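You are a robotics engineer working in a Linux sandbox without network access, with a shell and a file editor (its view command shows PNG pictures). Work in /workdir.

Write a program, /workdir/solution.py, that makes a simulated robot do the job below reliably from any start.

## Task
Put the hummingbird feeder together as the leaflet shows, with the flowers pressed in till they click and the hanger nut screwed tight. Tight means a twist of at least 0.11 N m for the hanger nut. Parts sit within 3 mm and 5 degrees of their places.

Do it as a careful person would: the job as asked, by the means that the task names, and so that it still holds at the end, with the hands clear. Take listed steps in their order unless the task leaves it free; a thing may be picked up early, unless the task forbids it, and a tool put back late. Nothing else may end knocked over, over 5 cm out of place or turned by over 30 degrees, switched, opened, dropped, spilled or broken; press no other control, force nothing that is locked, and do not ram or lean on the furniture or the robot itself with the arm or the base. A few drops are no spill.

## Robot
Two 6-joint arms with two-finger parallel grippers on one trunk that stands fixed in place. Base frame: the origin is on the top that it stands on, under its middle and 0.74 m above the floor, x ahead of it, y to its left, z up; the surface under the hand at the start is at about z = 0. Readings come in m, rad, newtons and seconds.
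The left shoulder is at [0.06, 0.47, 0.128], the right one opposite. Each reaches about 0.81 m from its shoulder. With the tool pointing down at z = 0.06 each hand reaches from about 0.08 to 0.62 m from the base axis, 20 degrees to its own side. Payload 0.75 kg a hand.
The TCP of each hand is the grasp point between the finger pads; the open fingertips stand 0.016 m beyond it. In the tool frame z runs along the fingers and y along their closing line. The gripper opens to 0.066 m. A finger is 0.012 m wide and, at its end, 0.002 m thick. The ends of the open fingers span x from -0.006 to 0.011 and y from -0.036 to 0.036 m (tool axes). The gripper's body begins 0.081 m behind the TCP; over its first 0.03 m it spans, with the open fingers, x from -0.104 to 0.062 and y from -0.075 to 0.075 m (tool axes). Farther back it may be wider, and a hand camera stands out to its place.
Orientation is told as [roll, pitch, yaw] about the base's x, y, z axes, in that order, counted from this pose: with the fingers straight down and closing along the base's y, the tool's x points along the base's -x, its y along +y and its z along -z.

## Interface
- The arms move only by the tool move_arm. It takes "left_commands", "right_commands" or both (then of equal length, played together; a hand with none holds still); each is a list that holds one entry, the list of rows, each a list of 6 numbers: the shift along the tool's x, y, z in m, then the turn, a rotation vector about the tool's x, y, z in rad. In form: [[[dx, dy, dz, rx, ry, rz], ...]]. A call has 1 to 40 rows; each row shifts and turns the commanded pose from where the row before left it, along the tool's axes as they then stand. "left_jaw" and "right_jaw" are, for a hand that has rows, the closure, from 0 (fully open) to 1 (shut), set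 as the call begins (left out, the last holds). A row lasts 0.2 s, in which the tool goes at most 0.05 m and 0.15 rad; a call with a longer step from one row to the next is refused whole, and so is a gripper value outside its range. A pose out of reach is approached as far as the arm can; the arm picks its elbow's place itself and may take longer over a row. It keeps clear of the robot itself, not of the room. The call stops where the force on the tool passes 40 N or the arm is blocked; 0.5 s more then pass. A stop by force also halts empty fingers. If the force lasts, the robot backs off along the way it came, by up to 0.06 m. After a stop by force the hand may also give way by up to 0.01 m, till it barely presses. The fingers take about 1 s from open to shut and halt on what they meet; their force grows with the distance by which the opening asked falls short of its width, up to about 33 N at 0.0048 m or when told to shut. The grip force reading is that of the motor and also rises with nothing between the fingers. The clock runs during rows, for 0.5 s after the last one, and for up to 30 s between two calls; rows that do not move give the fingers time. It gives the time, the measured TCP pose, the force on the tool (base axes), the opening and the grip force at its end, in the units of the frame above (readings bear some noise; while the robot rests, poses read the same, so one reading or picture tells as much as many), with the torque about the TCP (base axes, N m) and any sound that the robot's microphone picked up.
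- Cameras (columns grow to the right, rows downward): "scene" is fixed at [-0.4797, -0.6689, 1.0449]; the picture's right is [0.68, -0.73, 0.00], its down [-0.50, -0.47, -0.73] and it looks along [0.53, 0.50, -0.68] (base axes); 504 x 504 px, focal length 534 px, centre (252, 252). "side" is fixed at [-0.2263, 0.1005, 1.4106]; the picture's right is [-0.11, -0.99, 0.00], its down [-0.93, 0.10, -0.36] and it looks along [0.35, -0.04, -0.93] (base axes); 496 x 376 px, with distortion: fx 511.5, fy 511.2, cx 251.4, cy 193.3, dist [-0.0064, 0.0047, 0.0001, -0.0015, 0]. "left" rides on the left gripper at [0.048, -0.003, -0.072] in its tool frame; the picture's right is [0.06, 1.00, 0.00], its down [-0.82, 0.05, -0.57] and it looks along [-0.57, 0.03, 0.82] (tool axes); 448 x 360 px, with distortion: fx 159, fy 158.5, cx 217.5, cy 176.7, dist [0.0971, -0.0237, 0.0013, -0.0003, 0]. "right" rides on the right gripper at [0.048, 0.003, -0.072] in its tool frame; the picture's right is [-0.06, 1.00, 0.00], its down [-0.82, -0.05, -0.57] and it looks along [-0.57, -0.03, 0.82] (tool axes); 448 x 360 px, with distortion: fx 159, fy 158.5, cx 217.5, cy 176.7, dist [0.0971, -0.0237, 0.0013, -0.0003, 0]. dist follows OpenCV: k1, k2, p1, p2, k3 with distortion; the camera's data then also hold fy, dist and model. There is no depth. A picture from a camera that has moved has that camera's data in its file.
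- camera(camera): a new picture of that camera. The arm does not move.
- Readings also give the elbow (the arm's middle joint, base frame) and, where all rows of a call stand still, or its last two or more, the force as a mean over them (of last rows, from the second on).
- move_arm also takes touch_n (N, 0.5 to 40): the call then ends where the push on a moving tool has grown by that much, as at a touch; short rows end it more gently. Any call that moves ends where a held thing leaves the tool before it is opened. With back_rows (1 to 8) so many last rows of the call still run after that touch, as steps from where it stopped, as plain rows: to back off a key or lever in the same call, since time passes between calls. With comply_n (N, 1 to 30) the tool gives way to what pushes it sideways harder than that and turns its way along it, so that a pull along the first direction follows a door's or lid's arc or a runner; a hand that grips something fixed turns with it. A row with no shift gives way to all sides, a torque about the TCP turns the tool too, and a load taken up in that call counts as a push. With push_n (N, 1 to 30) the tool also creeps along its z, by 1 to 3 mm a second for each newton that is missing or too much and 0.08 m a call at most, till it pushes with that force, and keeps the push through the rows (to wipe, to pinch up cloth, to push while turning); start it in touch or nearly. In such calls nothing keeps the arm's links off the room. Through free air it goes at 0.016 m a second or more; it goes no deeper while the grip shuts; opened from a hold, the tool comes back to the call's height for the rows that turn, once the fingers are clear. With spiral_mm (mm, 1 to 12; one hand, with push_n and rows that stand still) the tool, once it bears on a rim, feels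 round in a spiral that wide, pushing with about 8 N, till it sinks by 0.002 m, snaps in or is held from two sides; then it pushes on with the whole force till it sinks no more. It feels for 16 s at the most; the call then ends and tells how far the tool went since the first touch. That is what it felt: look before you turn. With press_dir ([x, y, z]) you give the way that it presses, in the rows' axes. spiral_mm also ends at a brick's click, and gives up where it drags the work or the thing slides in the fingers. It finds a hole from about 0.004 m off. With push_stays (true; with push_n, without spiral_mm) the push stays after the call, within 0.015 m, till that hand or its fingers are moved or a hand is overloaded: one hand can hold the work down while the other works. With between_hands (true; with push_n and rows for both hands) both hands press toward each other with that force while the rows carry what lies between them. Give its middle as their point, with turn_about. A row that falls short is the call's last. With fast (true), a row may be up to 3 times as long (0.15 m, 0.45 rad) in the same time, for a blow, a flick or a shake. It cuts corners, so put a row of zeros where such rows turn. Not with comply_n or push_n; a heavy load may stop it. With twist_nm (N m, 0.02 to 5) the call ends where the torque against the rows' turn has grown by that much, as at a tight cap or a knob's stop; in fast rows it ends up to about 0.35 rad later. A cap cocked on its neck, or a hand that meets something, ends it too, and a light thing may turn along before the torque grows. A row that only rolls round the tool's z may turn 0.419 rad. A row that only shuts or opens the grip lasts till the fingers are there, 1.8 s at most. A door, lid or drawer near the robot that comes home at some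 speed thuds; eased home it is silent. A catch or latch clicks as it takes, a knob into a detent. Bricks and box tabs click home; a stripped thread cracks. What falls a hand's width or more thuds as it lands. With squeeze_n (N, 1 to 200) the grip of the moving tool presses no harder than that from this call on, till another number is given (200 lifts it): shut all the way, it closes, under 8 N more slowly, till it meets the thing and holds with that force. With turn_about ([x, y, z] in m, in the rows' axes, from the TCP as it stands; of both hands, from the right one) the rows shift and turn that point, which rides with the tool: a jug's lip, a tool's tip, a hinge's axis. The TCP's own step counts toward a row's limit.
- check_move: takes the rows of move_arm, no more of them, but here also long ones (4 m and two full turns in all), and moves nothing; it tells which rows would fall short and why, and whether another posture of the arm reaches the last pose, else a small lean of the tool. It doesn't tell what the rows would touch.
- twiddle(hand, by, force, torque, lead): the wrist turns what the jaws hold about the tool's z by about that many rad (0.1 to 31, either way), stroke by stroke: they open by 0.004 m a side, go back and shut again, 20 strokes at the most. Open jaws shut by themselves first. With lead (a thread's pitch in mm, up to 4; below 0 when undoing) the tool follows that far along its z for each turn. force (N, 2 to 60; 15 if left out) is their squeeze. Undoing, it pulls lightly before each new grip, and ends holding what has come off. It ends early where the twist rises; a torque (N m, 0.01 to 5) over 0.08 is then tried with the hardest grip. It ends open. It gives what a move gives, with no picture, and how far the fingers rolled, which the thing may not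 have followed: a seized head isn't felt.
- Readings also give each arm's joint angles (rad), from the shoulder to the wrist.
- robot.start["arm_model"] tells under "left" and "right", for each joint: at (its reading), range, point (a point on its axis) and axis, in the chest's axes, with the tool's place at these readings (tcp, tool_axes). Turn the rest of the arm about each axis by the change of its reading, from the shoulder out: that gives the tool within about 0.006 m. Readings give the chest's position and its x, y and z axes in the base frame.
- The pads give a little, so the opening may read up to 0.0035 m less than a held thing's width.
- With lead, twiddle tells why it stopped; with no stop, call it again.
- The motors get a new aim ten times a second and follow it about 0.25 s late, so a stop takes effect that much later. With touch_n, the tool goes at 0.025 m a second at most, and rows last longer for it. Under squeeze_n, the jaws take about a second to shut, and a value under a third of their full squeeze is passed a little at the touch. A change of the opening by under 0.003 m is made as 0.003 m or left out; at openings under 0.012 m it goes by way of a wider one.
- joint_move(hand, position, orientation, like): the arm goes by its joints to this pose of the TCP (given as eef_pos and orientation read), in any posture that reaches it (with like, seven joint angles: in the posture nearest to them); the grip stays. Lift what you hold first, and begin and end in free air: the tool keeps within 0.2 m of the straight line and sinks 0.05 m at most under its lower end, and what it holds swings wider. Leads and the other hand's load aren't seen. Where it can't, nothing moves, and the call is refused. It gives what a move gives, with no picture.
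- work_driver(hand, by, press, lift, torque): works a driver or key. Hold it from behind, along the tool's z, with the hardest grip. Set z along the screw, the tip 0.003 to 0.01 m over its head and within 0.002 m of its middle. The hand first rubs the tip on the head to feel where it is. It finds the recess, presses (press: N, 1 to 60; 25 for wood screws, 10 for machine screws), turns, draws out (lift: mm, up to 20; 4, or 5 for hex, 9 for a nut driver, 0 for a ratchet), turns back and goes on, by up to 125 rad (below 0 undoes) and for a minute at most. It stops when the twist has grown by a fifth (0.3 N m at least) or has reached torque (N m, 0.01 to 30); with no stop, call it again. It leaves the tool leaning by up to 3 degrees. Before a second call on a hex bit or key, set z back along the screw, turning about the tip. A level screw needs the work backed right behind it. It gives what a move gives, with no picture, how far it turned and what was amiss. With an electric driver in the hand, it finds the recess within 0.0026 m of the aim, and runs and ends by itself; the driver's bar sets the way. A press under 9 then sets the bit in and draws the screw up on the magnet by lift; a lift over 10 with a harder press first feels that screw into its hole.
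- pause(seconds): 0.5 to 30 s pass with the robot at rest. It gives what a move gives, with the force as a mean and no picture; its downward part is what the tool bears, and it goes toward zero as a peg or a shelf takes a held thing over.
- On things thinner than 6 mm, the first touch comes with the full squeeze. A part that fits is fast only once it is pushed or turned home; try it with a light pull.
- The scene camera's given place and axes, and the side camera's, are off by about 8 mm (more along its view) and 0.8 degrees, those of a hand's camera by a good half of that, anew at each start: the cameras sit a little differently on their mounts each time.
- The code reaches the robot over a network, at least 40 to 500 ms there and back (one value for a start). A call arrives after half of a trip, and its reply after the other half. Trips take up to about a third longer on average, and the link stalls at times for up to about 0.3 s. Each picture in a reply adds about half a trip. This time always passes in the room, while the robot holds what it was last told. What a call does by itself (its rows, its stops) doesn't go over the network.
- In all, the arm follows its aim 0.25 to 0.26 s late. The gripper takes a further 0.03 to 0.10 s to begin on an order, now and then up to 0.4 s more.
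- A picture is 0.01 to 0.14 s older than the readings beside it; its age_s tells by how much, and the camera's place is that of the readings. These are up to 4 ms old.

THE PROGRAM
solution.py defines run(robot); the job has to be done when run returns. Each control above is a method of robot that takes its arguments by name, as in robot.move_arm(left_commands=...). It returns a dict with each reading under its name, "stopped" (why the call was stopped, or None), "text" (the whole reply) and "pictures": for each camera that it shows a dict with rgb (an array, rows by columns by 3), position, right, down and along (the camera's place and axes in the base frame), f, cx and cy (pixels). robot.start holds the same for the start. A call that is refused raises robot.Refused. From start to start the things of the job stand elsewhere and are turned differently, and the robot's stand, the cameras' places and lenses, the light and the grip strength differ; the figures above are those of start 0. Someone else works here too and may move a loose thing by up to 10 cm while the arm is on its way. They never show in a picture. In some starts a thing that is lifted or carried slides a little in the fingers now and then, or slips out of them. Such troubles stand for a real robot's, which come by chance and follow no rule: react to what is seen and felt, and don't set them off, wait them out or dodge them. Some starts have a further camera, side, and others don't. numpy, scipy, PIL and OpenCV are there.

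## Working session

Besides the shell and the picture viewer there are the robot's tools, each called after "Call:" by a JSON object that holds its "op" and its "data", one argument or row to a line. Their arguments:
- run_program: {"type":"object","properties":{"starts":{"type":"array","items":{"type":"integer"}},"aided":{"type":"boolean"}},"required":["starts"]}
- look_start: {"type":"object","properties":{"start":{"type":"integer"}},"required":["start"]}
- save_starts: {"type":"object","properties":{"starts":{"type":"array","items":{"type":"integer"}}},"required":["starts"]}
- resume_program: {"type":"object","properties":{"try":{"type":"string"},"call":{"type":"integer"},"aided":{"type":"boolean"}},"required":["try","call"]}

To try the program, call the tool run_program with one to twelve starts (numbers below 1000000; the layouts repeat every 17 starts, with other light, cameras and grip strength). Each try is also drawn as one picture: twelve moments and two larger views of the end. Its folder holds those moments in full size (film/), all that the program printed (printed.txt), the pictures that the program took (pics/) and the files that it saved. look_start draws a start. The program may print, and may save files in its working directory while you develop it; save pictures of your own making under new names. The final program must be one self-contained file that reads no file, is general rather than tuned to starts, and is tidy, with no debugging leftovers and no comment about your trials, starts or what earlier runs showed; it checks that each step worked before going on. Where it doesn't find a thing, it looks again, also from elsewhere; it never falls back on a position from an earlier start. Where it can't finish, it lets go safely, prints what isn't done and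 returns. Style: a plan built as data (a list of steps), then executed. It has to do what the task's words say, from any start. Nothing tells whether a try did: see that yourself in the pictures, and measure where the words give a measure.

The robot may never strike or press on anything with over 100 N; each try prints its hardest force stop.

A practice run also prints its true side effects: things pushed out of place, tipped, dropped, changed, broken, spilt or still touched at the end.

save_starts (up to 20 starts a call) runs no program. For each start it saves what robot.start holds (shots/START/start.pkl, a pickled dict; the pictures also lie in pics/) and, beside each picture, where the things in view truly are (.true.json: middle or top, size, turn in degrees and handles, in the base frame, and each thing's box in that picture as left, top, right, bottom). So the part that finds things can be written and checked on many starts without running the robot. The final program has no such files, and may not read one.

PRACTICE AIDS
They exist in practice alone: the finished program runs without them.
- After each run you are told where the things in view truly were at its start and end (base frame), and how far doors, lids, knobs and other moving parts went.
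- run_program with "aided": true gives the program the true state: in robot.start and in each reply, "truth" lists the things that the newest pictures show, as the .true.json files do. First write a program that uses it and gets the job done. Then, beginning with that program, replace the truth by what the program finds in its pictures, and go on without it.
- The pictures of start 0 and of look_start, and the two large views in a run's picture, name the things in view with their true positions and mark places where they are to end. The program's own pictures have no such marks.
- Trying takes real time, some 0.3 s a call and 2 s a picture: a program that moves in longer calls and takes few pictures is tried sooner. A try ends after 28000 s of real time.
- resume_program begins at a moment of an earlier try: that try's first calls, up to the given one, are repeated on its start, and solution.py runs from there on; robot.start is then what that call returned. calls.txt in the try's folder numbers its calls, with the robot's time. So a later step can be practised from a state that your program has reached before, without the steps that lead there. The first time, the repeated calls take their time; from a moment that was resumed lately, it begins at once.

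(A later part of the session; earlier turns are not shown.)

```bash
cd /workdir/dev; cat src/00_head* src/10_geometry* src/20_kinematics* src/29* src/30* src/31*
```

```text
"""Assembles a hummingbird feeder with two arms and their hand cameras.

Models of the parts are fitted to the hand cameras' pictures. One Kalman filter holds the parts' poses together with
the arms' errors, so every look also calibrates the arms. Grasps and paths are searched for against that model.
"""

from dataclasses import dataclass
from itertools import product

import cv2
import numpy as np
from scipy.sparse.csgraph import dijkstra
from scipy.spatial.distance import cdist
from scipy.spatial.transform import Rotation

# ---------------------------------------------------------------- geometry

MM, DEG = 1e-3, np.pi / 180
UP = np.array([0.0, 0.0, 1.0])
COMPASS = np.array([[1.0, 0, 0], [0, 1, 0], [-1, 0, 0], [0, -1, 0]])


def unit(v):
    return v / np.maximum(np.linalg.norm(v, axis=-1, keepdims=True), 1e-12)


def wrap(angle, period=2 * np.pi):
    return (angle + period / 2) % period - period / 2


def heading(angle):
    return np.stack([np.cos(angle), np.sin(angle), np.zeros_like(angle)], -1)


def azimuth(v):
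    return np.arctan2(v[..., 1], v[..., 0])


def turn(axis, angle):
    """Rotation(s) about the coordinate axis 0, 1 or 2."""
    angle = np.asarray(angle, float)
    i, j = (axis + 1) % 3, (axis + 2) % 3
    R = np.zeros(angle.shape + (3, 3))
    R[..., axis, axis] = 1
    R[..., i, i] = R[..., j, j] = np.cos(angle)
    R[..., j, i] = np.sin(angle)
    R[..., i, j] = -R[..., j, i]
    return R


def exp_rot(vector):
    return Rotation.from_rotvec(vector).as_matrix()


def log_rot(R):
    return Rotation.from_matrix(R).as_rotvec()


def swing(a, b):
    """The shortest rotation that takes direction a to direction b."""
    axis = np.cross(a, b)
    if np.linalg.norm(axis) < 1e-9:
        axis = np.cross(a, [0.6, 0.8, 0.0]) * 1e-9
    return exp_rot(unit(axis) * np.arctan2(np.linalg.norm(axis), a @ b))


def angle_between(a, b):
    return np.arccos(np.clip((unit(a) * unit(b)).sum(-1), -1, 1))


def pose(p=(0, 0, 0), R=np.eye(3)):
    p, R = np.asarray(p, float), np.asarray(R, float)
    T = np.zeros(np.broadcast_shapes(p.shape[:-1], R.shape[:-2]) + (4, 4))
    T[..., :3, :3], T[..., :3, 3], T[..., 3, 3] = R, p, 1
    return T


def pos(T):
    return T[..., :3, 3]


def rot(T):
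    return T[..., :3, :3]


def axis_of(T):
    return T[..., :3, 2]


def inv(T):
    R = np.swapaxes(rot(T), -1, -2)
    return pose(-(R @ pos(T)[..., None])[..., 0], R)


def apply(T, points):
    return points @ np.swapaxes(rot(T), -1, -2) + (pos(T)[..., None, :] if np.ndim(points) > 1 else pos(T))


def shifted(T, by):
    return pose(pos(T) + by, rot(T))


def twists(axes, point=None):
    """Columns (velocity at the origin, spin) for shifts along the axes, or turns about them through a point."""
    axes = np.atleast_2d(axes)
    if point is None:
        return np.c_[axes, np.zeros_like(axes)].T
    return np.c_[np.cross(point, axes), axes].T


def nudged(T, by):
    """A pose shifted by the first three numbers and turned about its own origin by the last three."""
    return pose(pos(T) + by[:3], exp_rot(by[3:]) @ rot(T))


def nudges(frame, point):
    """Twists for shifts along a frame's axes and turns about them through a point."""
    return np.c_[twists(rot(frame).T), twists(rot(frame).T, point)]


def spread(shift, spin, axes=np.eye(3)):
    """Covariance of a nudge, from its deviations along and about the given axes."""
    both = np.kron(np.eye(2), axes)
    return both @ np.diag(np.r_[np.broadcast_to(shift, 3), np.broadcast_to(spin, 3)] ** 2) @ both.T


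def facing(z):
    """Some axes whose z is the given direction."""
    return swing(UP, unit(z))


# ---------------------------------------------------------------- arm kinematics

HANDS = ('left', 'right')
UPPER_ARM, FOREARM, HAND_LENGTH = np.array([0.05955, 0.0, 0.3]), 0.3, 0.1997
LINK_TO_TOOL = np.array([[0.0, 0, 1], [0, 1, 0], [-1, 0, 0]])
TOOL_DOWN = np.diag([-1.0, 1, -1])
JOINT_LOW = np.array([-2.6, -1.6, 0.42, -2.85, 0.2, -2.88])
JOINT_HIGH = np.array([2.6, 1.15, 2.85, 2.85, 2.1, 2.88])
JOINT_LEVERS = np.array([0.5, 0.5, 0.4, 0.2, 0.22, 0.11])


def linkage(shoulder, q):
    """Points on the six joint axes, the axes, and the tool's pose, for joint angles q."""
    q = np.moveaxis(q, -1, 0)
    waist = turn(2, q[0])
    elbow = shoulder + waist @ turn(1, q[1]) @ UPPER_ARM
    fore = waist @ turn(1, q[1] + q[2] - np.pi / 2)
    wrist = elbow + fore[..., 0] * FOREARM
    rolled = fore @ turn(0, q[3])
    R = rolled @ turn(1, q[4]) @ turn(0, q[5]) @ LINK_TO_TOOL
    base = np.broadcast_to(shoulder, elbow.shape)
    points = np.stack([base, base, elbow, wrist, wrist, wrist], -2)
    axes = np.stack([waist[..., 2], waist[..., 1], waist[..., 1], fore[..., 0], rolled[..., 1], R[..., 2]], -2)
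    return points, axes, pose(wrist + R[..., 2] * HAND_LENGTH, R)


def solve_joints(shoulder, T, like=None):
    """Joint angles for tool poses (elbow up); out of reach gives a stretched elbow."""
    w = pos(T) - axis_of(T) * HAND_LENGTH - shoulder
    upper, lean = np.linalg.norm(UPPER_ARM), np.arctan2(UPPER_ARM[0], UPPER_ARM[2])
    bend = np.arccos(np.clip(((w * w).sum(-1) - upper ** 2 - FOREARM ** 2) / (2 * upper * FOREARM), -1, 1))
    q0, q2 = azimuth(w), bend + lean
    q1 = (np.arctan2(np.hypot(w[..., 0], w[..., 1]), w[..., 2]) - lean
          - np.arctan2(FOREARM * np.sin(bend), upper + FOREARM * np.cos(bend)))
    M = np.swapaxes(turn(2, q0) @ turn(1, q1 + q2 - np.pi / 2), -1, -2) @ rot(T) @ LINK_TO_TOOL.T
    q = np.stack([q0, q1, q2, np.arctan2(M[..., 1, 0], -M[..., 2, 0]), np.arccos(np.clip(M[..., 0, 0], -1, 1)),
                  np.arctan2(M[..., 0, 1], M[..., 0, 2])], -1)
    if like is None:
        return q
    one, other = (wrap(v - like) for v in (q, q * [1, 1, 1, 1, -1, 1] + [0, 0, 0, np.pi, 0, np.pi]))
    return like + np.where((np.abs(one).sum(-1) <= np.abs(other).sum(-1))[..., None], one, other)


def tool_axes(yaw, pitch):
    """Fingers down and closing level; the camera looks towards yaw, and a positive pitch brings it on top."""
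    return turn(2, yaw) @ turn(1, pitch) @ TOOL_DOWN


def read_tool(reply, hand):
    return pose(reply[hand + '_eef_pos'], Rotation.from_euler('xyz', reply[hand + '_orientation']).as_matrix() @ TOOL_DOWN)


def mirror(hand):
    """Signs between the joint angles used here and those that the robot tells."""
    return np.ones(6) if hand == 'right' else np.array([-1, 1, 1, -1, 1, -1])


def read_joints(reply, hand):
    return np.delete(reply[hand + '_joint angles'], 2) * mirror(hand)


# ---------------------------------------------------------------- the parts

FIFTH = 2 * np.pi / 5
RED, YELLOW, GREEN, BLUE, WHITE, CLEAR, BRASS = range(7)
OUTLINE, HOLE, STEP, CREASE = range(4)
GRID, GRID_REACH = 0.5 * MM, 0.08


class Shape:
    """A part as a union of solids of revolution about its z, with round marks and straight bars; sizes are in mm."""

    def __init__(self, colour, solids, marks=(), bars=(), loose=(), rests=(), five=False):
        self.colour, self.five = colour, five
        faces, corners = [], []
        for centre, profile, hue in solids:
            profile = np.array(profile, float) * MM
            first = len(faces)
            for k, a in enumerate(profile):
                faces.append((*np.multiply(centre, MM), *a, *profile[(k + 1) % len(profile)], hue))
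                corners.append((first + (k - 1) % len(profile), first + k))
        faces, self.corners = np.array(faces), np.array(corners)
        self.centre, self.a, self.b, self.hue = faces[:, :2], faces[:, 2:4], faces[:, 4:6], faces[:, 6].astype(int)
        self.length = np.linalg.norm(self.b - self.a, axis=1)
        self.run = unit(self.b - self.a)
        self.normal = self.run[:, ::-1] * [1, -1]
        self.marks, self.bars = marks, np.array(bars, float).reshape(-1, 7) * MM
        self.loose = np.array(loose, float).reshape(-1, 2) * MM
        self.rests = [turn(1, tilt * DEG) @ turn(2, FIFTH / 2 * (tilt > 0)) for tilt in rests]
        swept = [np.array(profile, float) * MM + np.outer([r > 0 for r, _ in profile], [np.linalg.norm(centre) * MM, 0])
                 for centre, profile, _ in solids] + [self.loose] * (len(loose) > 0)
        self.radius, self.height = np.concatenate(swept).max(0)
        self.middle = UP * min(self.height / 2, 0.045)
        around = heading(np.arange(20) * np.pi / 10)
        rims = [np.r_[c, z] + r * around for c, (r, z) in zip(self.centre, self.a)]
        self.hull = np.concatenate(rims + [UP * z + r * around for r, z in self.loose])
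        self.size = np.linalg.norm(self.hull - self.middle, axis=1).max()
        inside = np.zeros((int((self.height + 2 * GRID_REACH) / GRID), int((self.radius + GRID_REACH) / GRID)), np.uint8)
        for profile in swept:
            cv2.fillPoly(inside, [np.int32(np.round((profile + [0, GRID_REACH]) / GRID))], 1)
        self.field = GRID * np.subtract(*(cv2.distanceTransform(m, cv2.DIST_L2, 0) for m in (1 - inside, inside)))

    def distance(self, X):
        """Signed distance of points from the part, as if it were spun about its axis."""
        row = np.clip((X[..., 2] + GRID_REACH) / GRID + 0.5, 0, len(self.field) - 1).astype(int)
        column = np.minimum(np.hypot(X[..., 0], X[..., 1]) / GRID + 0.5, self.field.shape[1] - 1).astype(int)
        return self.field[row, column]

    def resting(self, place, R):
        """The pose in which the part, turned by R, lies on the table with its middle over a place."""
        return pose(np.r_[place[:2] - (R @ self.middle)[:2], -(self.hull @ R[2]).min()], R)

    def cast(self, eye, rays):
        """Distance along each unit ray from the eye to the surface (inf for a miss)."""
        o = eye[:2] - self.centre
        nr, nz = self.normal.T
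        h, dz = (self.normal * self.a).sum(1) - nz * eye[2], rays[:, 2:]
        A = nr ** 2 * (1 - dz ** 2) - (nz * dz) ** 2
        B = nr ** 2 * (rays[:, :2] @ o.T) + h * nz * dz
        D = B * B - A * (nr ** 2 * (o ** 2).sum(1) - h * h)
        root = np.sqrt(np.maximum(D, 0))
        A = np.where(np.abs(A) < 1e-12, 1e-12, A)
        best = np.full(len(rays), np.inf)
        for t in ((-B - root) / A, (-B + root) / A):
            r = np.hypot(o[:, 0] + t * rays[:, :1], o[:, 1] + t * rays[:, 1:2]) - self.a[:, 0]
            z = eye[2] + t * dz - self.a[:, 1]
            along = r * self.run[:, 0] + z * self.run[:, 1]
            hit = (t > 0) & (along >= 0) & (along <= self.length) & (np.abs(r * nr + z * nz) < 2e-5)
            best = np.minimum(best, np.where(hit, t, np.inf).min(1))
        return best

    def edges(self, eye, focal):
        """Edge points in view from the eye: place, outward direction, kind, hue and whether they show the spin."""
        pixel = np.linalg.norm(eye - self.middle) / focal
        spacing = max(2 * pixel, self.radius / 22)
        found = []

        def circle(centre, r, z):
            count = int(np.clip(2 * np.pi * r / spacing, 12, 140))
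            out = heading(np.arange(count) * 2 * np.pi / count)
            return np.r_[centre, z] + out * r, out

        def add(P, tangent, hint, kind, hue, centre):
            rows = np.empty((len(P), 12))
            rows[:, :3], rows[:, 3:6], rows[:, 6:9], rows[:, 9], rows[:, 10:] = P, tangent, hint, kind, (hue, np.any(centre))
            found.append(rows)

        for i, j in self.corners:
            (r, z), n, m = self.a[j], self.normal[i], self.normal[j]
            if r == 0 or n[0] * m[1] - n[1] * m[0] <= 0:
                continue
            P, out = circle(self.centre[j], r, z)
            back = unit(eye - P)
            front = [(out * back).sum(1) * v[0] + back[:, 2] * v[1] for v in (n, m)]
            contour = (front[0] > 0) != (front[1] > 0)
            keep = contour | ((np.minimum(*front) > 0.25) & (n @ m < 0.3))
            add(P[keep], out[keep][:, [1, 0, 2]] * [-1, 1, 0], out[keep] * (n + m)[0] + UP * (n + m)[1],
                np.where(contour, STEP, CREASE)[keep], self.hue[j], self.centre[j])
        for j in np.nonzero((self.normal[:, 0] > 0.05) & (self.length > 2 * pixel))[0]:
            o, (nr, nz) = eye[:2] - self.centre[j], self.normal[j]
            cosine = (nr * self.a[j, 0] - nz * (eye[2] - self.a[j, 1])) / (nr * np.linalg.norm(o) + 1e-9)
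            count = int(self.length[j] / spacing) + 1
            rz = self.a[j] + np.outer((np.arange(count) + 0.5) / count, self.b[j] - self.a[j])
            for sign in (-1, 1) if abs(cosine) < 1 else ():
                out = heading(azimuth(o) + sign * np.arccos(cosine))
                add(np.r_[self.centre[j], 0] + rz[:, :1] * out + rz[:, 1:] * UP, self.run[j, 0] * out + self.run[j, 1] * UP,
                    nr * out + nz * UP, STEP, self.hue[j], self.centre[j])
        for centre, r, z, kind, hue in self.marks:
            P, out = circle(np.multiply(centre, MM), r * MM, z * MM)
            if (eye[2] - z * MM) * (z - 0.5) > 0 and r * MM > 1.2 * pixel:
                add(P, out[:, [1, 0, 2]] * [-1, 1, 0], out, kind, hue, centre)
        for bar in self.bars:
            P = np.linspace(bar[:3], bar[3:6], 4)
            side = unit(np.cross(bar[3:6] - bar[:3], P - eye))
            for sign in (-1, 1):
                add(P + sign * side * bar[6], bar[3:6] - bar[:3], sign * side, STEP, self.colour, True)
        found = np.concatenate(found)
        P, (kind, hue, spun) = found[:, :3], found[:, 9:].T.astype(int)
        side = unit(np.cross(found[:, 3:6], P - eye))
        side *= np.where((side * found[:, 6:9]).sum(1) < 0, -1, 1)[:, None]
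        depth = np.linalg.norm(P - eye, axis=1)
        near, far = (self.cast(eye, unit(P + side * (depth * px / focal)[:, None] - eye)) for px in (0.3, 2.0))
        seen = (near > depth - 1.5 * MM) & (far > depth - 3 * MM - 3 * pixel)
        if len(self.loose):
            to_loop = UP * self.loose[:, 1].mean() - eye
            seen &= np.linalg.norm(np.cross(unit(P - eye), to_loop), axis=1) > self.loose[:, 0].max()
        kind = np.where((kind == STEP) & np.isinf(far), OUTLINE, kind)
        return P[seen], side[seen], kind[seen], hue[seen], spun[seen] > 0


def hoop(radius, z, thickness):
    """Profile of a round wire bent to a ring."""
    steps = (np.arange(12) + 0.5) * np.pi / 6
    return np.c_[radius + 1.02 * thickness * np.cos(steps), z + 1.02 * thickness * np.sin(steps)]


def fivefold(radius):
    return [radius * heading(k * FIFTH)[:2] for k in range(5)]


AXIS = (0, 0)
SHAPES = {
    'basin': Shape(RED, [
        (AXIS, [(0, 0), (66, 0), (67.4, 2.5), (67.7, 27.2), (64, 27), (64, 4), (7.7, 4), (7.7, 20), (5.5, 23), (0, 23)], RED),
        (AXIS, hoop(89.8, 17.1, 3.1), RED),
        (AXIS, [(0, 23), (2.8, 23), (2.8, 193.6), (2, 194.8), (0, 194.8)], BRASS)],
        bars=[(*a, 17.2, *b, 17.2, 2.9) for a, b in zip(fivefold(71), fivefold(84))], rests=[0], five=True),
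    'cover': Shape(RED, [
        (AXIS, [(3.85, 7.3), (58, 7.3), (58, 0), (63, 0), (63, 7.3), (68.7, 7.3), (68.5, 12.5), (28.1, 13), (27.8, 26.6),
                (26.2, 27), (26.2, 13), (3.85, 13)], RED)],
        marks=[(c, 4.25, 13, HOLE, RED) for c in fivefold(48)] + [(AXIS, 3.85, 13, HOLE, RED)], rests=[0, 180], five=True),
    'tube': Shape(CLEAR, [(AXIS, [(22, 0), (24.7, 0), (25.1, 85.2), (22, 85.2)], CLEAR)], rests=[0, 90]),
    'stopper': Shape(WHITE, [(AXIS, [(3.65, 0), (21.5, 0), (21.5, 7.5), (27, 7.5), (27.05, 17), (3.65, 17)], WHITE)],
                     marks=[(AXIS, 3.65, 17, HOLE, WHITE)], rests=[0, 180]),
    'shade': Shape(GREEN, [
        (AXIS, [(3.65, 15), (12, 15), (75.1, 0.6), (75.1, 3.1), (45, 13.6), (13.6, 21.5), (13.7, 41.1), (3.65, 41.1)], GREEN)],
        marks=[(AXIS, 3.65, 41.1, HOLE, GREEN)], rests=[0]),
    'moat': Shape(BLUE, [
        (AXIS, [(3.65, 0), (21.2, 0), (21.9, 19.3), (19, 19.3), (19, 3), (7.4, 3), (7.7, 22.1), (3.65, 22.1)], BLUE)],
        marks=[(AXIS, 3.65, 22.1, HOLE, BLUE)], rests=[0, 90, 180]),
    'flower': Shape(YELLOW, [(c, [(0, 16.8), (5.5, 16.8), (5.65, 24.4), (0, 24.4)], YELLOW) for c in fivefold(7.8)] + [
        (AXIS, [(0, 0), (2.5, 0), (3.5, 1.8), (3.5, 17), (5, 17), (5, 24.3), (0, 24.3)], YELLOW)],
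        marks=[(AXIS, 4.7, 24.6, OUTLINE, WHITE)], rests=[0, 60, 180, 90], five=True),
    'nut': Shape(BRASS, [(AXIS, [(0, 0), (13.8, 0), (13.9, 15), (10.5, 18.5), (0, 18.5)], BRASS)],
                 loose=[(0, 18), (7, 20), (10, 27), (7, 35), (0, 37)], rests=[90, 0]),
}
```

```bash
cd /workdir/dev; cat src/40_picture* src/45_match*
```

```text
# ---------------------------------------------------------------- pictures

TABLE_LOW, TABLE_HIGH = np.array([-0.08, -0.62]), np.array([0.7, 0.62])


def ramp(x, low, high):
    return np.clip((x - low) / np.subtract(high, low, dtype=np.float32), 0, 1)


def sample(image, uv):
    flat = np.ascontiguousarray(uv, np.float32).reshape(-1, uv.shape[-2], 2)
    out = cv2.remap(image, flat, None, cv2.INTER_LINEAR, borderMode=cv2.BORDER_REPLICATE)
    return out.reshape(uv.shape[:-1] + image.shape[2:])


def disc(size):
    return cv2.getStructuringElement(cv2.MORPH_ELLIPSE, (size, size))


def on_table(P):
    return ((P[..., :2] > TABLE_LOW) & (P[..., :2] < TABLE_HIGH)).all(-1)


def at_height(camera, rays, z):
    """Where rays in the camera's frame meet a level plane; those that miss it land far off."""
    rays = rays @ rot(camera).T
    return pos(camera) + rays * ((z - pos(camera)[2]) / np.minimum(rays[..., 2:], -1e-3))


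def told_pose(data):
    return pose(data['position'], Rotation.from_matrix(np.array([data['right'], data['down'], data['along']]).T).as_matrix())


class Lens:
    """A camera's optics, and the table's tint as that camera renders it."""

    def __init__(self, data):
        self.size = np.array(data['rgb'].shape[1::-1])
        self.focal = np.array([data['f'], data.get('fy', data['f'])], float)
        self.centre = np.array([data['cx'], data['cy']], float)
        self.dist = np.array(data.get('dist', np.zeros(5)), float)
        self.grid = self.rays(np.dstack(np.meshgrid(*(np.arange(0, n, 4) for n in self.size))))
        self.tints = []

    def project(self, X):
        """Pixels of points in the camera's frame; those outside the lens's field land far off."""
        x, y = (np.clip(X[..., k] / np.maximum(X[..., 2], 1e-6), -9, 9) for k in (0, 1))
        r2 = np.minimum(x * x + y * y, 3.6)
        k1, k2, p1, p2, k3 = self.dist
        gain = 1 + r2 * (k1 + r2 * (k2 + r2 * k3))
        bent = np.stack([x * gain + 2 * p1 * x * y + p2 * (r2 + 2 * x * x), y * gain + p1 * (r2 + 2 * y * y) + 2 * p2 * x * y], -1)
        return bent * self.focal + self.centre

    def slopes(self, X):
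        """How the pixels move with the points."""
        return np.stack([self.project(X + step) - self.project(X - step) for step in np.eye(3) * 1e-5], -1) / 2e-5

    def rays(self, uv):
        uv = np.asarray(uv, float)
        flat = np.concatenate([(uv - self.centre) / self.focal, np.ones(uv.shape[:-1] + (1,))], -1)
        for _ in range(10):
            flat[..., :2] += 0.85 * (uv - self.project(flat)) / self.focal
        return unit(flat)

    def inside(self, uv, margin=3):
        return ((uv >= margin) & (uv <= self.size - 1 - margin)).all(-1)


class Picture:
    """A picture with a map for each part colour, judged against the table's, and a map of what the robot hides."""

    def __init__(self, rgb, lens, camera):
        self.rgb, self.lens = rgb.astype(np.float32), lens
        soft = cv2.GaussianBlur(self.rgb, (0, 0), 0.6)
        wood = self.wood(soft, camera)
        r, g, b = np.moveaxis(np.log(soft * (np.mean(wood) / wood) + 0.07 * np.mean(wood)), -1, 0).astype(np.float32)
        warm, gold = r - g, g - b
        self.light = np.log(soft.mean(-1) / np.mean(wood) + 0.02).astype(np.float32)
        self.pale, self.rust = -gold - warm, warm - 0.25 * self.light
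        lit = ramp(self.light, -2.2, -1.5)
        self.maps = {
            RED: ramp(warm, 0.12, 0.5) * ramp(warm - gold, 0.1, 0.5) * lit,
            YELLOW: ramp(gold, 0.12, 0.5) * ramp(gold - warm, 0.05, 0.4) * lit,
            BRASS: ramp(gold, 0.08, 0.38) * ramp(gold + 0.5 * warm, 0.05, 0.3) * ramp(gold - 0.3 * warm, 0.0, 0.15) * lit,
            GREEN: ramp(-warm, 0.2, 0.45) * ramp(gold - 0.6 * warm, -0.02, 0.18) * lit,
            BLUE: ramp(-warm, 0.2, 0.45) * ramp(-gold, 0.35, 0.65),
            WHITE: ramp(self.pale, 0.15, 0.4) * ramp(self.light, -0.35, 0.1) * ramp(warm, -0.6, -0.45),
            CLEAR: ramp(self.pale, 0.05, 0.35) * ramp(self.light, -0.45, -0.05) * ramp(warm, -0.6, -0.45),
        }
        self.blocked = self.robot_mask()

    def wood(self, soft, camera):
        pixels = soft[::4, ::4][on_table(at_height(camera, self.lens.grid, 0.0))]
        pixels = pixels[(pixels.max(1) > 70) & (pixels.max(1) < 250)]
        tint = -np.diff(np.log(pixels + 1), axis=1)
        usual = np.median(self.lens.tints, 0) if self.lens.tints else np.array([0.22, 0.33])
        for window in (0.12, 0.08) if self.lens.tints else (0.3, 0.15, 0.08):
            alike = (np.abs(tint - usual) < window).all(1)
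            if alike.sum() < 300:
                return 130 * np.exp([usual[0], 0, -usual[1]])
            usual = np.median(tint[alike], 0)
        self.lens.tints.append(usual)
        return np.median(pixels[alike, 1]) * np.exp([usual[0], 0, -usual[1]])

    def robot_mask(self):
        """The robot is what is dark, without colour and reaches in from the picture's border."""
        r, g, b = np.moveaxis(cv2.GaussianBlur(self.rgb, (0, 0), 1.0), -1, 0)
        dark = (np.maximum.reduce([r, g, b]) < 64) & (b < 1.6 * r + 7) & (g < 1.35 * r + 7) & (r < 1.6 * g + 7) & (g < 2 * b + 7)
        labels = cv2.connectedComponents(cv2.morphologyEx(dark.astype(np.uint8), cv2.MORPH_OPEN, disc(5)))[1]
        rim = np.r_[labels[0], labels[-1], labels[:, 0], labels[:, -1]]
        return cv2.dilate(np.isin(labels, rim[rim > 0]).astype(np.uint8), disc(7)).astype(np.float32)

    def toned(self, colour, where):
        """Whether a patch as a whole has the colour's tone: yellow or brass, clear plastic or pale wood."""
        rust, pale, light = (np.median(values[where]) for values in (self.rust, self.pale, self.light))
        return {YELLOW: rust < 0.1, BRASS: rust > 0.07, CLEAR: pale > 0.25, WHITE: pale > 0.27 and light > 0.25}.get(colour, True)

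    def free(self, uv):
        return self.lens.inside(uv) & (sample(self.blocked, uv) < 0.3)

    def find_edges(self, uv, normal, kind, hue, reach):
        """How far along each normal the picture's edge lies, and how clear it is (0 where none is found)."""
        steps = np.arange(-2 * reach - 6, 2 * reach + 6.5) / 2
        line = uv[:, None] + normal[:, None] * steps[:, None]
        side = normal[:, None, ::-1] * [0.8, -0.8]
        colour = (sample(self.rgb, line) + sample(self.rgb, line + side) + sample(self.rgb, line - side)) / 3
        slope = colour[:, 2:] - colour[:, :-2]
        strength = np.linalg.norm(slope, axis=-1)[:, 3:-3]
        contrast = strength / (np.linalg.norm(colour[:, 4:-4], axis=-1) + 40)
        inner, outer = np.zeros((2,) + strength.shape)
        for h in np.unique(hue):
            score = sample(self.maps[h], line[hue == h])
            inner[hue == h] = np.maximum.reduce([score[:, :-8], score[:, 1:-7], score[:, 2:-6]])
            outer[hue == h] = np.minimum(score[:, 7:-1], score[:, 8:])
        gate = np.select([kind[:, None] == OUTLINE, kind[:, None] == HOLE],
                         [ramp(inner - outer, 0.1, 0.6), (slope.sum(-1)[:, 3:-3] > 0) * ramp(outer, 0.05, 0.4)],
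                         ramp(inner, 0.15, 0.5))
        steps = steps[5:-5]
        peak = (strength[:, 1:-1] >= strength[:, :-2]) & (strength[:, 1:-1] > strength[:, 2:])
        merit = (gate * ramp(contrast, 0.015, 0.14) * (1 + contrast))[:, 1:-1] * peak
        best = np.argmax(merit * np.exp(-0.5 * (steps / (0.6 * reach + 0.5)) ** 2), 1)
        rows = np.arange(len(uv))
        before, at, after = (strength[rows, best + k] for k in range(3))
        offset = steps[best] + np.clip(0.25 * (before - after) / np.minimum(before - 2 * at + after, -1e-6), -0.25, 0.25)
        return offset, np.minimum(merit[rows, best], 1) * self.free(uv + normal * offset[:, None])


class Match:
    """A shape fitted to a picture's edges, from a guess of its pose in the camera's frame and that guess's covariance.

    `x` is the nudge of the guess that fits best; `H` and `g` are the picture's evidence on it in information form.
    `support` is the share of the outline that was found, `view` the share that could be seen at all.
    """

    def __init__(self, picture, shape, guess, prior, others=()):
        self.picture, self.shape, self.guess, self.prior, self.others = picture, shape, guess, prior, others
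        self.x, self.H, self.g = np.zeros(6), np.zeros((6, 6)), np.zeros(6)
        self.support = self.spin_support = self.view = self.count = 0
        self.pixel = np.linalg.norm(apply(guess, shape.middle)) / picture.lens.focal[0]

    @property
    def pose(self):
        return nudged(self.guess, self.x)

    def lay_out(self):
        """Picks the edge points that the camera should see; false if they are too few."""
        T, lens = self.pose, self.picture.lens
        X, side, kind, hue, spun = self.shape.edges(pos(inv(T)), lens.focal[0])
        telling = kind <= HOLE
        if telling.sum() < 6:
            return False
        C = apply(T, X)
        keep = self.picture.free(lens.project(C))
        depth = np.linalg.norm(C, axis=1)
        beside = unit(C + side @ rot(T).T * (1.5 * depth / lens.focal[0])[:, None])
        for other, at in self.others:
            near = keep & (np.linalg.norm(np.cross(beside, apply(at, other.middle)), axis=1) < other.size)
            if near.any():
                hit = other.cast(pos(inv(at)), beside[near] @ rot(at))
                keep[near] = hit > depth[near] - 3 * MM - 3 * self.pixel
                alike = np.isfinite(hit) & ((other.colour == self.shape.colour) | (self.shape.colour == CLEAR))
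                kind[near] = np.where(alike & (kind[near] == OUTLINE), STEP, kind[near])
        self.view = keep[telling].mean()
        self.points, self.side, self.kind, self.hue, self.spun = (v[keep] for v in (X, side, kind, hue, spun))
        self.count = (self.kind <= HOLE).sum()
        return self.count >= 8

    def linearise(self):
        T, lens = self.pose, self.picture.lens
        C, side = apply(T, self.points), self.side @ rot(T).T
        slopes = lens.slopes(C)
        normal = unit((slopes @ np.cross(side, C)[..., None])[:, ::-1, 0] * [1, -1])
        pull = (normal[:, None] @ slopes)[:, 0]
        sign = np.sign((pull * side).sum(1))[:, None]
        self.uv, self.normal = lens.project(C), normal * sign
        self.J = np.c_[pull, np.cross(C - pos(T), pull)] * sign

    def slide(self):
        """Finds the shape's colour by sliding its outline about; gives what is left of the covariance."""
        centre = apply(self.pose, self.shape.middle)
        slope = self.picture.lens.slopes(centre)
        J = np.c_[slope, np.cross(centre - pos(self.pose), slope)]
        S = J @ self.prior @ J.T + np.eye(2)
        reach = min(3.2 * np.sqrt(np.linalg.eigvalsh(S)[1]), 70)
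        pick = np.nonzero((self.kind == OUTLINE) & (self.hue == self.shape.colour))[0]
        if reach < 5 or len(pick) < 8:
            return self.prior
        pick = pick[::len(pick) // 70 + 1]
        step = max(reach / 24, 1)
        shifts = np.dstack(np.meshgrid(*[np.arange(-reach, reach, step)] * 2)).reshape(-1, 2)
        unlikely = (shifts @ np.linalg.inv(S) * shifts).sum(1)
        shifts, unlikely = shifts[unlikely < 11], unlikely[unlikely < 11]
        colour = cv2.GaussianBlur(self.picture.maps[self.shape.colour], (0, 0), 0.5 * step + 0.3)
        at, across = self.uv[pick] + shifts[:, None], self.normal[pick] * (1 + 0.5 * step)
        score = ((sample(colour, at - across) - sample(colour, at + across)) * self.picture.free(at)).mean(1)
        gain = self.prior @ J.T @ np.linalg.inv(S)
        self.x = gain @ shifts[np.argmax(score - 0.008 * unlikely)]
        return self.prior - gain @ J @ self.prior

    def measure(self, reach):
        self.linearise()
        self.offset, self.clear = self.picture.find_edges(self.uv, self.normal, self.kind, self.hue, reach)
        found = (self.clear > 0.25) & (np.abs(self.offset) < np.clip(0.7 * MM / self.pixel, 0.9, 1.5))
        self.support = found[self.kind <= HOLE].mean()
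        self.spin_support = found[self.spun].sum() / max(self.spun.sum(), 8)

    def solve(self, reach):
        """One robust step; two further unknowns take up the blur's swelling of outlines and holes."""
        A = np.c_[self.J, self.kind == OUTLINE, self.kind == HOLE]
        target, rest = self.offset + self.J @ self.x, self.offset
        trust = self.clear * np.where(self.kind <= HOLE, 1, 0.5) * min(1, 60 / len(A)) / 0.4 ** 2
        for scale in (reach, 0.4 * reach, 0.25 * reach):
            weight = trust / (1 + (rest / scale) ** 2)
            H, g = A.T @ (A * weight[:, None]) + np.diag([0] * 6 + [16, 8]), A.T @ (weight * target)
            share = H[:6, 6:] @ np.linalg.inv(H[6:, 6:])
            self.H, self.g = H[:6, :6] - share @ H[6:, :6], g[:6] - share @ g[6:]
            self.x = self.prior @ np.linalg.solve(self.H @ self.prior + np.eye(6), self.g)
            rest = target - A @ np.r_[self.x, np.linalg.solve(H[6:, 6:], g[6:] - H[6:, :6] @ self.x)]

    def fit(self):
        if not self.lay_out():
            return self
        self.linearise()
        left = self.slide()
        reach = int(np.clip(2.5 * np.sqrt((self.J @ left * self.J).sum(1).mean()) + 1, 2, 9))
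        for k, now in enumerate([r for r in (9, 6, 4, 3) if r <= reach + 1] + [2, 2]):
            if k % 2 == 0 and self.x.any() and not self.lay_out():
                self.support = 0
                return self
            self.measure(now)
            self.solve(now)
        self.measure(2)
        return self

    def spin(self):
        """The turn about its own axis at which a fivefold shape's features lie best."""
        def score(angle):
            trial = Match(self.picture, self.shape, self.pose @ pose(R=turn(2, angle)), self.prior, self.others)
            if not trial.lay_out():
                return 0
            trial.measure(4)
            return (trial.clear * np.exp(-(trial.offset / 2.5) ** 2))[trial.spun].sum() / max(trial.spun.sum(), 8)

        return max(np.arange(0, FIFTH, FIFTH / (16 if self.shape.radius > 0.03 else 6)), key=score)

    def filled(self):
        """How well the fitted shape and its colour cover each other, from 0 to 1."""
        T, lens, shape = self.pose, self.picture.lens, self.shape
        centre = apply(T, shape.middle)
        steps = np.linspace(-1, 1, 22) * min(shape.size, 1.3 * shape.radius if shape.five else 1)
        rays = unit(centre + np.dstack(np.meshgrid(steps, steps)).reshape(-1, 2) @ facing(centre)[:, :2].T)
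        rays = rays[self.picture.free(lens.project(rays))]
        if not len(rays):
            return 0
        colour = sample(self.picture.maps[shape.colour], lens.project(rays)) > 0.25
        body = allowed = np.isfinite(shape.cast(pos(inv(T)), rays @ rot(T)))
        if len(shape.loose):
            loop = apply(T, UP * shape.loose[:, 1].mean())
            allowed = body | (np.linalg.norm(np.cross(rays, loop), axis=1) < shape.loose[:, 0].max() + self.pixel)
        stray = (colour & ~allowed).sum()
        return min(1.0, 1.25 * (colour & body).sum() / max(body.sum() + 1.5 * stray, 1))

    def blur(self):
        """Covariance of what the shape's model leaves open, however sharp the picture."""
        centre = apply(self.pose, self.shape.middle)
        across = 0.1 * MM + 0.1 * self.pixel
        return spread([across, across, across + 0.003 * np.linalg.norm(centre)], 0.2 * MM / self.shape.radius, facing(centre))
```

```bash
cd /workdir/dev; cat src/50_world* src/60_space*
```

```text
# ---------------------------------------------------------------- what is where

PART_KINDS = ['basin', 'cover', 'shade', 'stopper', 'moat', 'tube', 'nut'] + ['flower'] * 5
STATES = 2 * 24 + 6 * len(PART_KINDS)
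JOINT_PLAY = 0.0008


class Rig:
    """An arm as it truly stands: offsets and play of its joints, and how its camera and its base are seated."""

    def __init__(self, hand, start, first):
        self.hand, self.index = hand, np.arange(first, first + 24)
        self.shoulder = np.round(np.add(start['arm_model'][hand]['point'][1], start['chest position']), 3)
        self.offset, self.play, self.seat, self.base = np.zeros(6), np.zeros(6), pose(), pose(self.shoulder)
        self.lens = Lens(start['pictures'][hand])
        self.q, self.opening = read_joints(start, hand), start[hand + '_grip_width']
        self.mounts = []
        self.note_mount(read_tool(start, hand), told_pose(start['pictures'][hand]))

    def note_mount(self, tool, camera):
        self.mounts.append(inv(tool) @ camera)
        mounts = np.array(self.mounts)
        self.mount = pose(np.median(pos(mounts), 0), Rotation.from_matrix(rot(mounts)).mean().as_matrix())

    def read(self, tool):
        self.q = solve_joints(self.shoulder, tool, self.q)

    def chain(self, q):
        points, axes, T = linkage(np.zeros(3), q + self.offset)
        return apply(self.base, points), axes @ rot(self.base).T, self.base @ T

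    def joints_for(self, T, like=None):
        """The joint readings at which the tool truly has these poses."""
        return solve_joints(np.zeros(3), inv(self.base) @ T, None if like is None else like + self.offset) - self.offset

    def world(self):
        return self.chain(self.q + self.play)[2]

    def eye(self):
        return self.seat @ self.mount

    def camera(self):
        return self.world() @ self.eye()

    def jacobian(self, camera=False):
        points, axes, T = self.chain(self.q + self.play)
        J, joints = np.zeros((6, STATES)), twists(axes, points)
        J[:, self.index] = np.c_[joints, joints, nudges(T, pos(T @ self.seat)) * camera, nudges(pose(), pos(self.base))]
        return J

    def correct(self, x):
        self.offset, self.play = self.offset + x[:6], self.play + x[6:12]
        self.seat, self.base = nudged(self.seat, x[12:18]), nudged(self.base, x[18:])


class Thing:
    """A part. Its pose is relative to its holder: the table (None), a Rig, or the Thing that it is fitted to."""

    def __init__(self, kind, first):
        self.kind, self.shape, self.index = kind, SHAPES[kind], np.arange(first, first + 6)
        self.holder = self.local = self.match = None
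        self.sightings = self.misses = 0
        self.done = False

    @property
    def known(self):
        return self.local is not None

    @property
    def sure(self):
        return self.known and not self.misses

    def frame(self):
        return pose() if self.holder is None else self.holder.world()

    def world(self):
        return self.frame() @ self.local

    def place(self):
        return apply(self.world(), self.shape.middle)

    def jacobian(self):
        J = np.zeros((6, STATES)) if self.holder is None else self.holder.jacobian()
        J[:, self.index] = nudges(self.frame(), pos(self.world()))
        return J

    def correct(self, x):
        if self.known:
            self.local = nudged(self.local, x)

    def slack(self):
        """Covariance of a small move that may have happened unseen."""
        if self.holder is None:
            return table_spread(self.shape, rot(self.local), 3 * MM, 0.12)
        if isinstance(self.holder, Rig):
            return spread([2 * MM, 1 * MM, 2 * MM], [0.03, 0.08, 0.03])
        return spread([0.4 * MM, 0.4 * MM, 2 * MM], [0.01, 0.01, 0.1])


def table_spread(shape, R, shift, spin):
    """Covariance for a part that rests on the table."""
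    level = R[2, 2] > 0.98
    lean = 0.001 if level and shape.radius > 0.02 else 0.015 if level else 0.04
    return spread([shift, shift, 0.15 * MM if level else 0.6 * MM], [lean, lean, spin])


class World:
    """A Kalman filter over both arms' errors and all parts' poses."""

    def __init__(self, start):
        self.rigs = {hand: Rig(hand, start, 24 * k) for k, hand in enumerate(HANDS)}
        self.things = [Thing(kind, 48 + 6 * k) for k, kind in enumerate(PART_KINDS)]
        self.fixtures = {}
        rig = np.r_[[0.025, 0.015, 0.015, 0.065, 0.04, 0.04], [JOINT_PLAY] * 6, [0.0045] * 3, [0.008] * 3,
                    [0.009, 0.004, 0.003], [0.006] * 3]
        self.P = np.diag(np.r_[rig, rig, np.zeros(STATES - 48)] ** 2)

    def all_of(self, kind):
        return [thing for thing in self.things if thing.kind == kind]

    def __getitem__(self, kind):
        return self.all_of(kind)[0]

    def known(self):
        return [thing for thing in self.things if thing.known]

    def reset(self, index, covariance):
        self.P[index], self.P[:, index] = 0, 0
        self.P[np.ix_(index, index)] = covariance

    def loosen(self, thing, covariance):
        self.P[np.ix_(thing.index, thing.index)] += covariance

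    def put(self, thing, holder, T, covariance):
        """Gives a part a new holder and a new pose in the base frame."""
        thing.holder, thing.misses = holder, 0
        thing.local = inv(thing.frame()) @ T
        self.reset(thing.index, covariance)

    def relative(self, rig, thing):
        """A part's pose in a hand camera's frame, and how it changes with the filter's states."""
        camera, T = rig.camera(), thing.world()
        J = thing.jacobian() - rig.jacobian(camera=True)
        return inv(camera) @ T, np.r_[rot(camera).T @ (J[:3] + np.cross(J[3:].T, pos(T)).T), rot(camera).T @ J[3:]]

    def surprise(self, J, match):
        """How unlikely a match is by the filter's lights, as a squared number of deviations."""
        S = J @ self.P @ J.T + match.blur()
        x = S @ np.linalg.solve(match.H @ S + np.eye(6), match.g)
        return x @ np.linalg.solve(S, x) + (x - match.x) @ match.H @ (x - match.x)

    def update(self, J, H, g, blur):
        PJ = self.P @ J.T
        mix = np.linalg.inv(H @ (J @ PJ + blur) + np.eye(6))
        x = PJ @ mix @ g
        self.P -= PJ @ mix @ H @ PJ.T
        self.P = (self.P + self.P.T) / 2
        for item in list(self.rigs.values()) + self.things:
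            item.correct(x[item.index])

    def in_front(self, rig, but=None):
        """The other parts, as seen from a hand's camera."""
        back = inv(rig.camera())
        return [(thing.shape, back @ thing.world()) for thing in self.things if thing.sure and thing is not but]

    def observe(self, rig, data):
        """Takes in a hand camera's picture: follows the known parts, then looks for the others."""
        rig.read(told_pose(data) @ inv(rig.mount))
        rig.play = np.zeros(6)
        self.reset(rig.index[6:12], np.eye(6) * JOINT_PLAY ** 2)
        picture = Picture(data['rgb'], rig.lens, rig.camera())
        for thing in self.things:
            thing.match = None
        for thing in sorted(self.known(), key=lambda t: (t.misses, -min(t.sightings, 3))):
            self.follow(rig, picture, thing)
        self.discover(rig, picture)
        return picture

    def follow(self, rig, picture, thing):
        guess, J = self.relative(rig, thing)
        centre = apply(guess, thing.shape.middle)
        far = np.linalg.norm(centre)
        if centre[2] < 0.35 * far - thing.shape.size or far > 0.33 + 7 * thing.shape.radius:
            return
        own, others = J[:, thing.index], self.in_front(rig, thing)
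        prior = J @ self.P @ J.T + own @ thing.slack() @ own.T
        match = Match(picture, thing.shape, guess, prior, others).fit()
        if thing.shape.five and match.support > 0.4 and match.spin_support < 0.5 and abs(axis_of(thing.world())[2]) > 0.9:
            spin = match.spin()
            better = Match(picture, thing.shape, guess @ pose(R=turn(2, spin)), prior, others).fit()
            if better.spin_support > max(match.spin_support + 0.2, 0.5):
                match, thing.local = better, thing.local @ pose(R=turn(2, spin))
                self.loosen(thing, spread(0, [0, 0, 0.2], rot(thing.local)))
        if match.support < 0.55:
            thing.misses += match.view > 0.6 and match.count > 14
            return
        if match.view < 0.25 and match.count < 40:
            return
        if self.surprise(J, match) > 30:
            self.loosen(thing, 4 * thing.slack())
        self.accept(rig, thing, match, J)

    def accept(self, rig, thing, match, J):
        self.update(J, match.H, match.g, match.blur())
        thing.match, thing.misses = match, 0
        thing.sightings += 1

    def identify(self, rig, picture, shape, place, others):
        """Tries the ways in which a part can lie on the table about a place; gives the best match."""
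        camera = rig.camera()
        axes, matches = np.kron(np.eye(2), rot(camera).T), []

        def attempt(R, about, shift, spin):
            prior = axes @ table_spread(shape, R, shift, spin) @ axes.T + spread(1.5 * MM, 0.015)
            match = Match(picture, shape, inv(camera) @ shape.resting(about, R), prior + self.doubt(rig, place), others).fit()
            match.merit = match.support * match.filled() if match.view > 0.45 else 0
            matches.append(match)
            return match

        for rest in shape.rests:
            if abs(rest[2, 2]) < 0.98:
                for angle in np.arange(8) * np.pi / 4:
                    attempt(turn(2, angle) @ rest, place, 0.3 * shape.radius, 0.3)
                continue
            first = attempt(rest, place, 0.3 * shape.radius, 0.05)
            if shape.five and first.support > 0.25:
                T = camera @ first.pose
                attempt(turn(2, azimuth(T[:3, 0]) - azimuth(rest[:, 0])) @ rest @ turn(2, first.spin()),
                        apply(T, shape.middle), 0.1 * shape.radius, 0.1).merit *= 1.1
            if max(match.merit for match in matches) > 0.8:
                break
        return max(matches, key=lambda match: match.merit)

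    def doubt(self, rig, place):
        """Covariance that the arm's errors give to the table under a place, in the camera's frame."""
        camera, J = rig.camera(), rig.jacobian(camera=True)
        J = np.r_[J[:3] + np.cross(J[3:].T, place).T, J[3:]] * np.array([0, 0, 1, 1, 1, 0])[:, None]
        J = np.kron(np.eye(2), rot(camera).T) @ J
        return J @ self.P @ J.T

    def adopt(self, rig, thing, match):
        """Takes a match for a part that lies loose, whatever was known of it before."""
        T = rig.camera() @ match.guess
        self.put(thing, None, T, table_spread(thing.shape, rot(T), 0.1, 0.5))
        thing.sightings = 0
        self.accept(rig, thing, match, self.relative(rig, thing)[1])

    def recheck(self, rig, picture, thing):
        """Judges anew from close by how a loose part lies."""
        match = self.identify(rig, picture, thing.shape, thing.place(), self.in_front(rig, thing))
        if match.merit < 0.55:
            return
        if thing.match is None or (angle_between(axis_of(match.pose), axis_of(thing.match.pose)) > 0.2
                                   and match.merit > thing.match.support * thing.match.filled()):
            self.adopt(rig, thing, match)

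    def discover(self, rig, picture):
        """Looks for parts that are unknown or were missed among the patches of colour that nothing explains."""
        for kind in dict.fromkeys(thing.kind for thing in self.things if not thing.sure and thing.holder is None):
            shape = SHAPES[kind]
            for place in self.patches(rig, picture, shape):
                wanted = [thing for thing in self.all_of(kind) if not thing.sure and thing.holder is None]
                if not wanted or any(np.linalg.norm(t.place() - place) < 0.7 * shape.radius for t in self.all_of(kind) if t.sure):
                    continue
                match = self.identify(rig, picture, shape, place, self.in_front(rig))
                if match.merit < 0.55:
                    continue
                self.adopt(rig, min(wanted, key=lambda t: np.linalg.norm(t.place() - place) if t.known else 0.04), match)

    def patches(self, rig, picture, shape):
        """Places on the table under unexplained patches of a shape's colour and of about its size."""
        camera, lens = rig.camera(), rig.lens
        mask = ((picture.maps[shape.colour] > 0.4) & (picture.blocked == 0)).astype(np.uint8)
        for other, at in self.in_front(rig):
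            if other.colour == shape.colour or {other.colour, shape.colour} in ({WHITE, CLEAR}, {YELLOW, BRASS}):
                blank(mask, lens, apply(at, other.hull[other.hull[:, 2] < 0.1]))
            if other.height > 0.1:
                blank(mask, lens, apply(at, np.concatenate([5 * MM * COMPASS + UP * z for z in np.arange(0.02, 0.21, 0.02)])))
        for name, fixture in self.fixtures.items():
            if name == 'leaflet' or shape.colour in (WHITE, CLEAR):
                blank(mask, lens, apply(inv(camera), fixture.outline()))
        mask = cv2.morphologyEx(cv2.morphologyEx(mask, cv2.MORPH_CLOSE, disc(3)), cv2.MORPH_OPEN, disc(3))
        _, labels, stats, centres = cv2.connectedComponentsWithStats(mask)
        places = []
        for label in 1 + np.argsort(-stats[1:, 4])[:25]:
            area, level = stats[label, 4], min(shape.middle[2], 0.02) if shape.five else shape.middle[2]
            place = at_height(camera, lens.rays(centres[label]), level)
            if area < 25 or not on_table(place) or np.linalg.norm(place - pos(camera)) > 0.35 + 6 * shape.radius:
                continue
            hull = apply(inv(camera), shape.hull[shape.hull[:, 2] < 0.1] + place * [1, 1, 0])
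            share = area / cv2.contourArea(cv2.convexHull(np.float32(lens.project(hull))))
            if 0.25 < share < 1.8 and picture.toned(shape.colour, labels == label):
                places.append(place)
        return places[:7]


def blank(mask, lens, points):
    """Clears what the hull of some points in the camera's frame covers of a mask."""
    points = points[points[:, 2] > 0.2 * np.linalg.norm(points, axis=1)]
    if len(points) > 2:
        hull = cv2.convexHull(np.int32(np.round(lens.project(points))))
        cv2.fillConvexPoly(mask, hull, 0)
        cv2.polylines(mask, [hull], True, 0, 3)


# ---------------------------------------------------------------- free space

PAD_X, TIP_Z, FULL_OPENING = 0.004, 0.016, 0.066
FAR = 0.06
PARKED = np.array([-0.25, -0.75, 1.9, 0.0, 1.5, 0.0])


def block(xs, ys, zs, radius):
    return np.array([(*at, radius) for at in product(xs, ys, zs)]) * MM


BODY = np.concatenate([
    block([-17, 17], np.linspace(-60, 60, 7), [-98], 19), block([44], [-14, 14], [-88, -108], 19),
    block([-45, -68, -88], [-8, 8], [-110, -125], 19), block([0], [0], [-130, -160, -195], 40)])


def finger_balls(opening):
    """Balls (x, y, z, radius) in the tool's frame that fill the wedge-shaped fingers."""
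    balls = []
    for z in (14.5, 10, 5, -1, -8, -16, -25, -36, -48, -61, -73):
        back = 16 - z
        r = 1 + 0.17 * back
        balls += [(x, side * (opening / 2 / MM + r), z, r) for side in (-1, 1)
                  for x in np.linspace(-2 - 0.17 * back + r, 10 + 0.24 * back - r, 3)]
    return np.array(balls) * MM


def link_balls(points):
    """Balls along the upper arm and the forearm, in the base frame."""
    share = np.linspace(0, 1, 9)[:, None]
    shoulder, elbow, wrist = (points[..., k:k + 1, :] for k in (1, 2, 3))
    return np.concatenate([shoulder + share * (elbow - shoulder), elbow + share * (wrist - elbow)], -2), np.repeat([0.06, 0.04], 9)


def filling(shape):
    """Small balls that fill a part."""
    step = 0.011
    X = np.array(list(product(*[np.arange(-7, 8) * step] * 2, np.arange(0.004, shape.height, step))))
    X = np.r_[X[shape.distance(X) < 0.004], shape.hull[::2]]
    return np.c_[X, np.maximum(-shape.distance(X), 0) - np.maximum(shape.distance(X), 0)]


class Fixture:
    """A box or a wedge that stands on the table and is to be left alone; its front leans back by the given angle."""

    def __init__(self, T, depth, width, height, lean=0.0):
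        self.T, self.half, self.lean = T, np.array([depth, width, height]) / 2, lean

    def distance(self, P):
        X = apply(inv(self.T), P)
        out = np.abs(X - self.half * UP) - self.half
        front = X[..., 2] * np.sin(self.lean) - (X[..., 0] + self.half[0]) * np.cos(self.lean)
        return np.maximum(np.linalg.norm(np.maximum(out, 0), axis=-1) + np.minimum(out.max(-1), 0), front)

    def outline(self):
        X = np.array(list(product(*[np.linspace(-1, 1, 5)] * 2, [0, 1, 2]))) * self.half
        return apply(self.T, np.c_[np.maximum(X[:, 0], X[:, 2] * np.tan(self.lean) - self.half[0]), X[:, 1:]])


class Space:
    """What one arm has to keep clear of."""

    def __init__(self, world, rig, without=(), parked=False):
        self.rig, self.fixtures = rig, list(world.fixtures.values())
        self.bases = [r.shoulder for r in world.rigs.values()]
        self.things = [(t.shape, t.world()) for t in world.known() if t.holder is not rig and t not in without]
        other = next(r for r in world.rigs.values() if r is not rig)
        points, _, T = other.chain(PARKED * mirror(other.hand) if parked else other.q)
        hand = np.r_[BODY, finger_balls(other.opening)]
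        links, radii = link_balls(points)
        self.other = np.c_[np.r_[links, apply(T, hand[:, :3])], np.r_[radii, hand[:, 3]] + 0.012]

    def gap(self, P, table=True):
        """Distance of points from the nearest obstacle, up to FAR."""
        flat = P.reshape(-1, 3)
        gap = np.minimum(flat[:, 2] if table else 1.0, np.minimum(0.76 - flat[:, 0], FAR + 0.06))
        for centre, radius, top in [(np.zeros(3), 0.06, 0.2)] + [(base, 0.105, 0.03) for base in self.bases]:
            gap = np.minimum(gap, np.maximum(np.hypot(*(flat - centre).T[:2]) - radius, flat[:, 2] - top))
        for fixture in self.fixtures:
            gap = np.minimum(gap, fixture.distance(flat))
        for shape, T in self.things:
            near = np.nonzero(((flat - apply(T, shape.middle)) ** 2).sum(1) < (shape.size + GRID_REACH) ** 2)[0]
            gap[near] = np.minimum(gap[near], shape.distance(apply(inv(T), flat[near])))
        low, high = self.other[:, :3].min(0) - 0.13, self.other[:, :3].max(0) + 0.13
        near = np.nonzero(((flat > low) & (flat < high)).all(1))[0]
        if len(near):
            gap[near] = np.minimum(gap[near], (cdist(flat[near], self.other[:, :3]) - self.other[:, 3]).min(1))
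        return gap.reshape(P.shape[:-1])

    def room(self, T, balls, table=True):
        """The least gap around some balls that ride on these poses."""
        return np.minimum((self.gap(apply(T, balls[:, :3]), table) - balls[:, 3]).min(-1), FAR)

    def arm_room(self, q):
        """The least gap around the arm and the gripper's body, the arm's own upper part included."""
        points, _, T = self.rig.chain(q)
        links, radii = link_balls(points)
        own = np.linalg.norm(apply(T, np.r_[BODY[::3, :3], [[0, 0, 0]]])[..., None, :] - links[..., None, :7, :], axis=-1) - 0.075
        return np.minimum.reduce([self.room(T, BODY), (self.gap(links[..., 6:, :]) - radii[6:]).min(-1), own.min((-1, -2))])

    def clearance(self, q, balls):
        """The least gap at these joint angles; balls are the fingers and the load."""
        return np.minimum(self.arm_room(q), self.room(self.rig.chain(q)[2], balls))


def in_range(q, margin=0.0):
    return ((q > JOINT_LOW + margin) & (q < JOINT_HIGH - margin)).all(-1)


def between(a, b, step):
    return np.linspace(a, b, int(np.abs((b - a) * JOINT_LEVERS).sum() / step) + 2)


def find_route(space, start, goal, balls):
    """Joint angles to pass through from start to goal: a shortest path whose legs are checked only when tried."""
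    ends = np.array([start, goal])
    margin = min(0.022, space.clearance(ends, balls).min() - 0.002)
    rng = np.random.default_rng(0)
    for scatter, count in ((0, 0), (0.25, 60), (0.7, 250)):
        tools = space.rig.chain(between(start, goal, 0.25))[2]
        raised = [space.rig.joints_for(shifted(tools, UP * lift - np.r_[(pos(tools[0]) - space.rig.shoulder)[:2], 0] * back))
                  for lift in (0.04, 0.09, 0.16, 0.24) for back in (0, 0.25)]
        nodes = np.concatenate(raised)
        nodes[:, [3, 5]] = np.tile(between(start, goal, 0.25)[:, [3, 5]], (len(raised), 1))
        nodes = np.r_[nodes, nodes[rng.integers(len(nodes), size=count)] + rng.normal(0, scatter, (count, 6))]
        nodes = nodes[in_range(nodes)]
        nodes = np.r_[ends, nodes[space.clearance(nodes, balls) > 0.028]] if len(nodes) else ends
        cost, checked = cdist(nodes * JOINT_LEVERS, nodes * JOINT_LEVERS) + 0.03, set()
        for _ in range(250):
            length, before = dijkstra(cost, indices=1, return_predecessors=True)
            if np.isinf(length[0]):
                break
            path = [0]
            while path[-1] != 1:
                path.append(before[path[-1]])
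            for a, b in zip(path, path[1:]):
                if (a, b) not in checked:
                    leg = between(nodes[a], nodes[b], 0.02)
                    from_ends = cdist(leg * JOINT_LEVERS, ends * JOINT_LEVERS).min(1)
                    if (space.clearance(leg, balls) < np.minimum(margin + 0.12 * from_ends, 0.024)).any():
                        cost[a, b] = cost[b, a] = np.inf
                        break
                    checked.add((a, b))
            else:
                return nodes[path]
    return None
```

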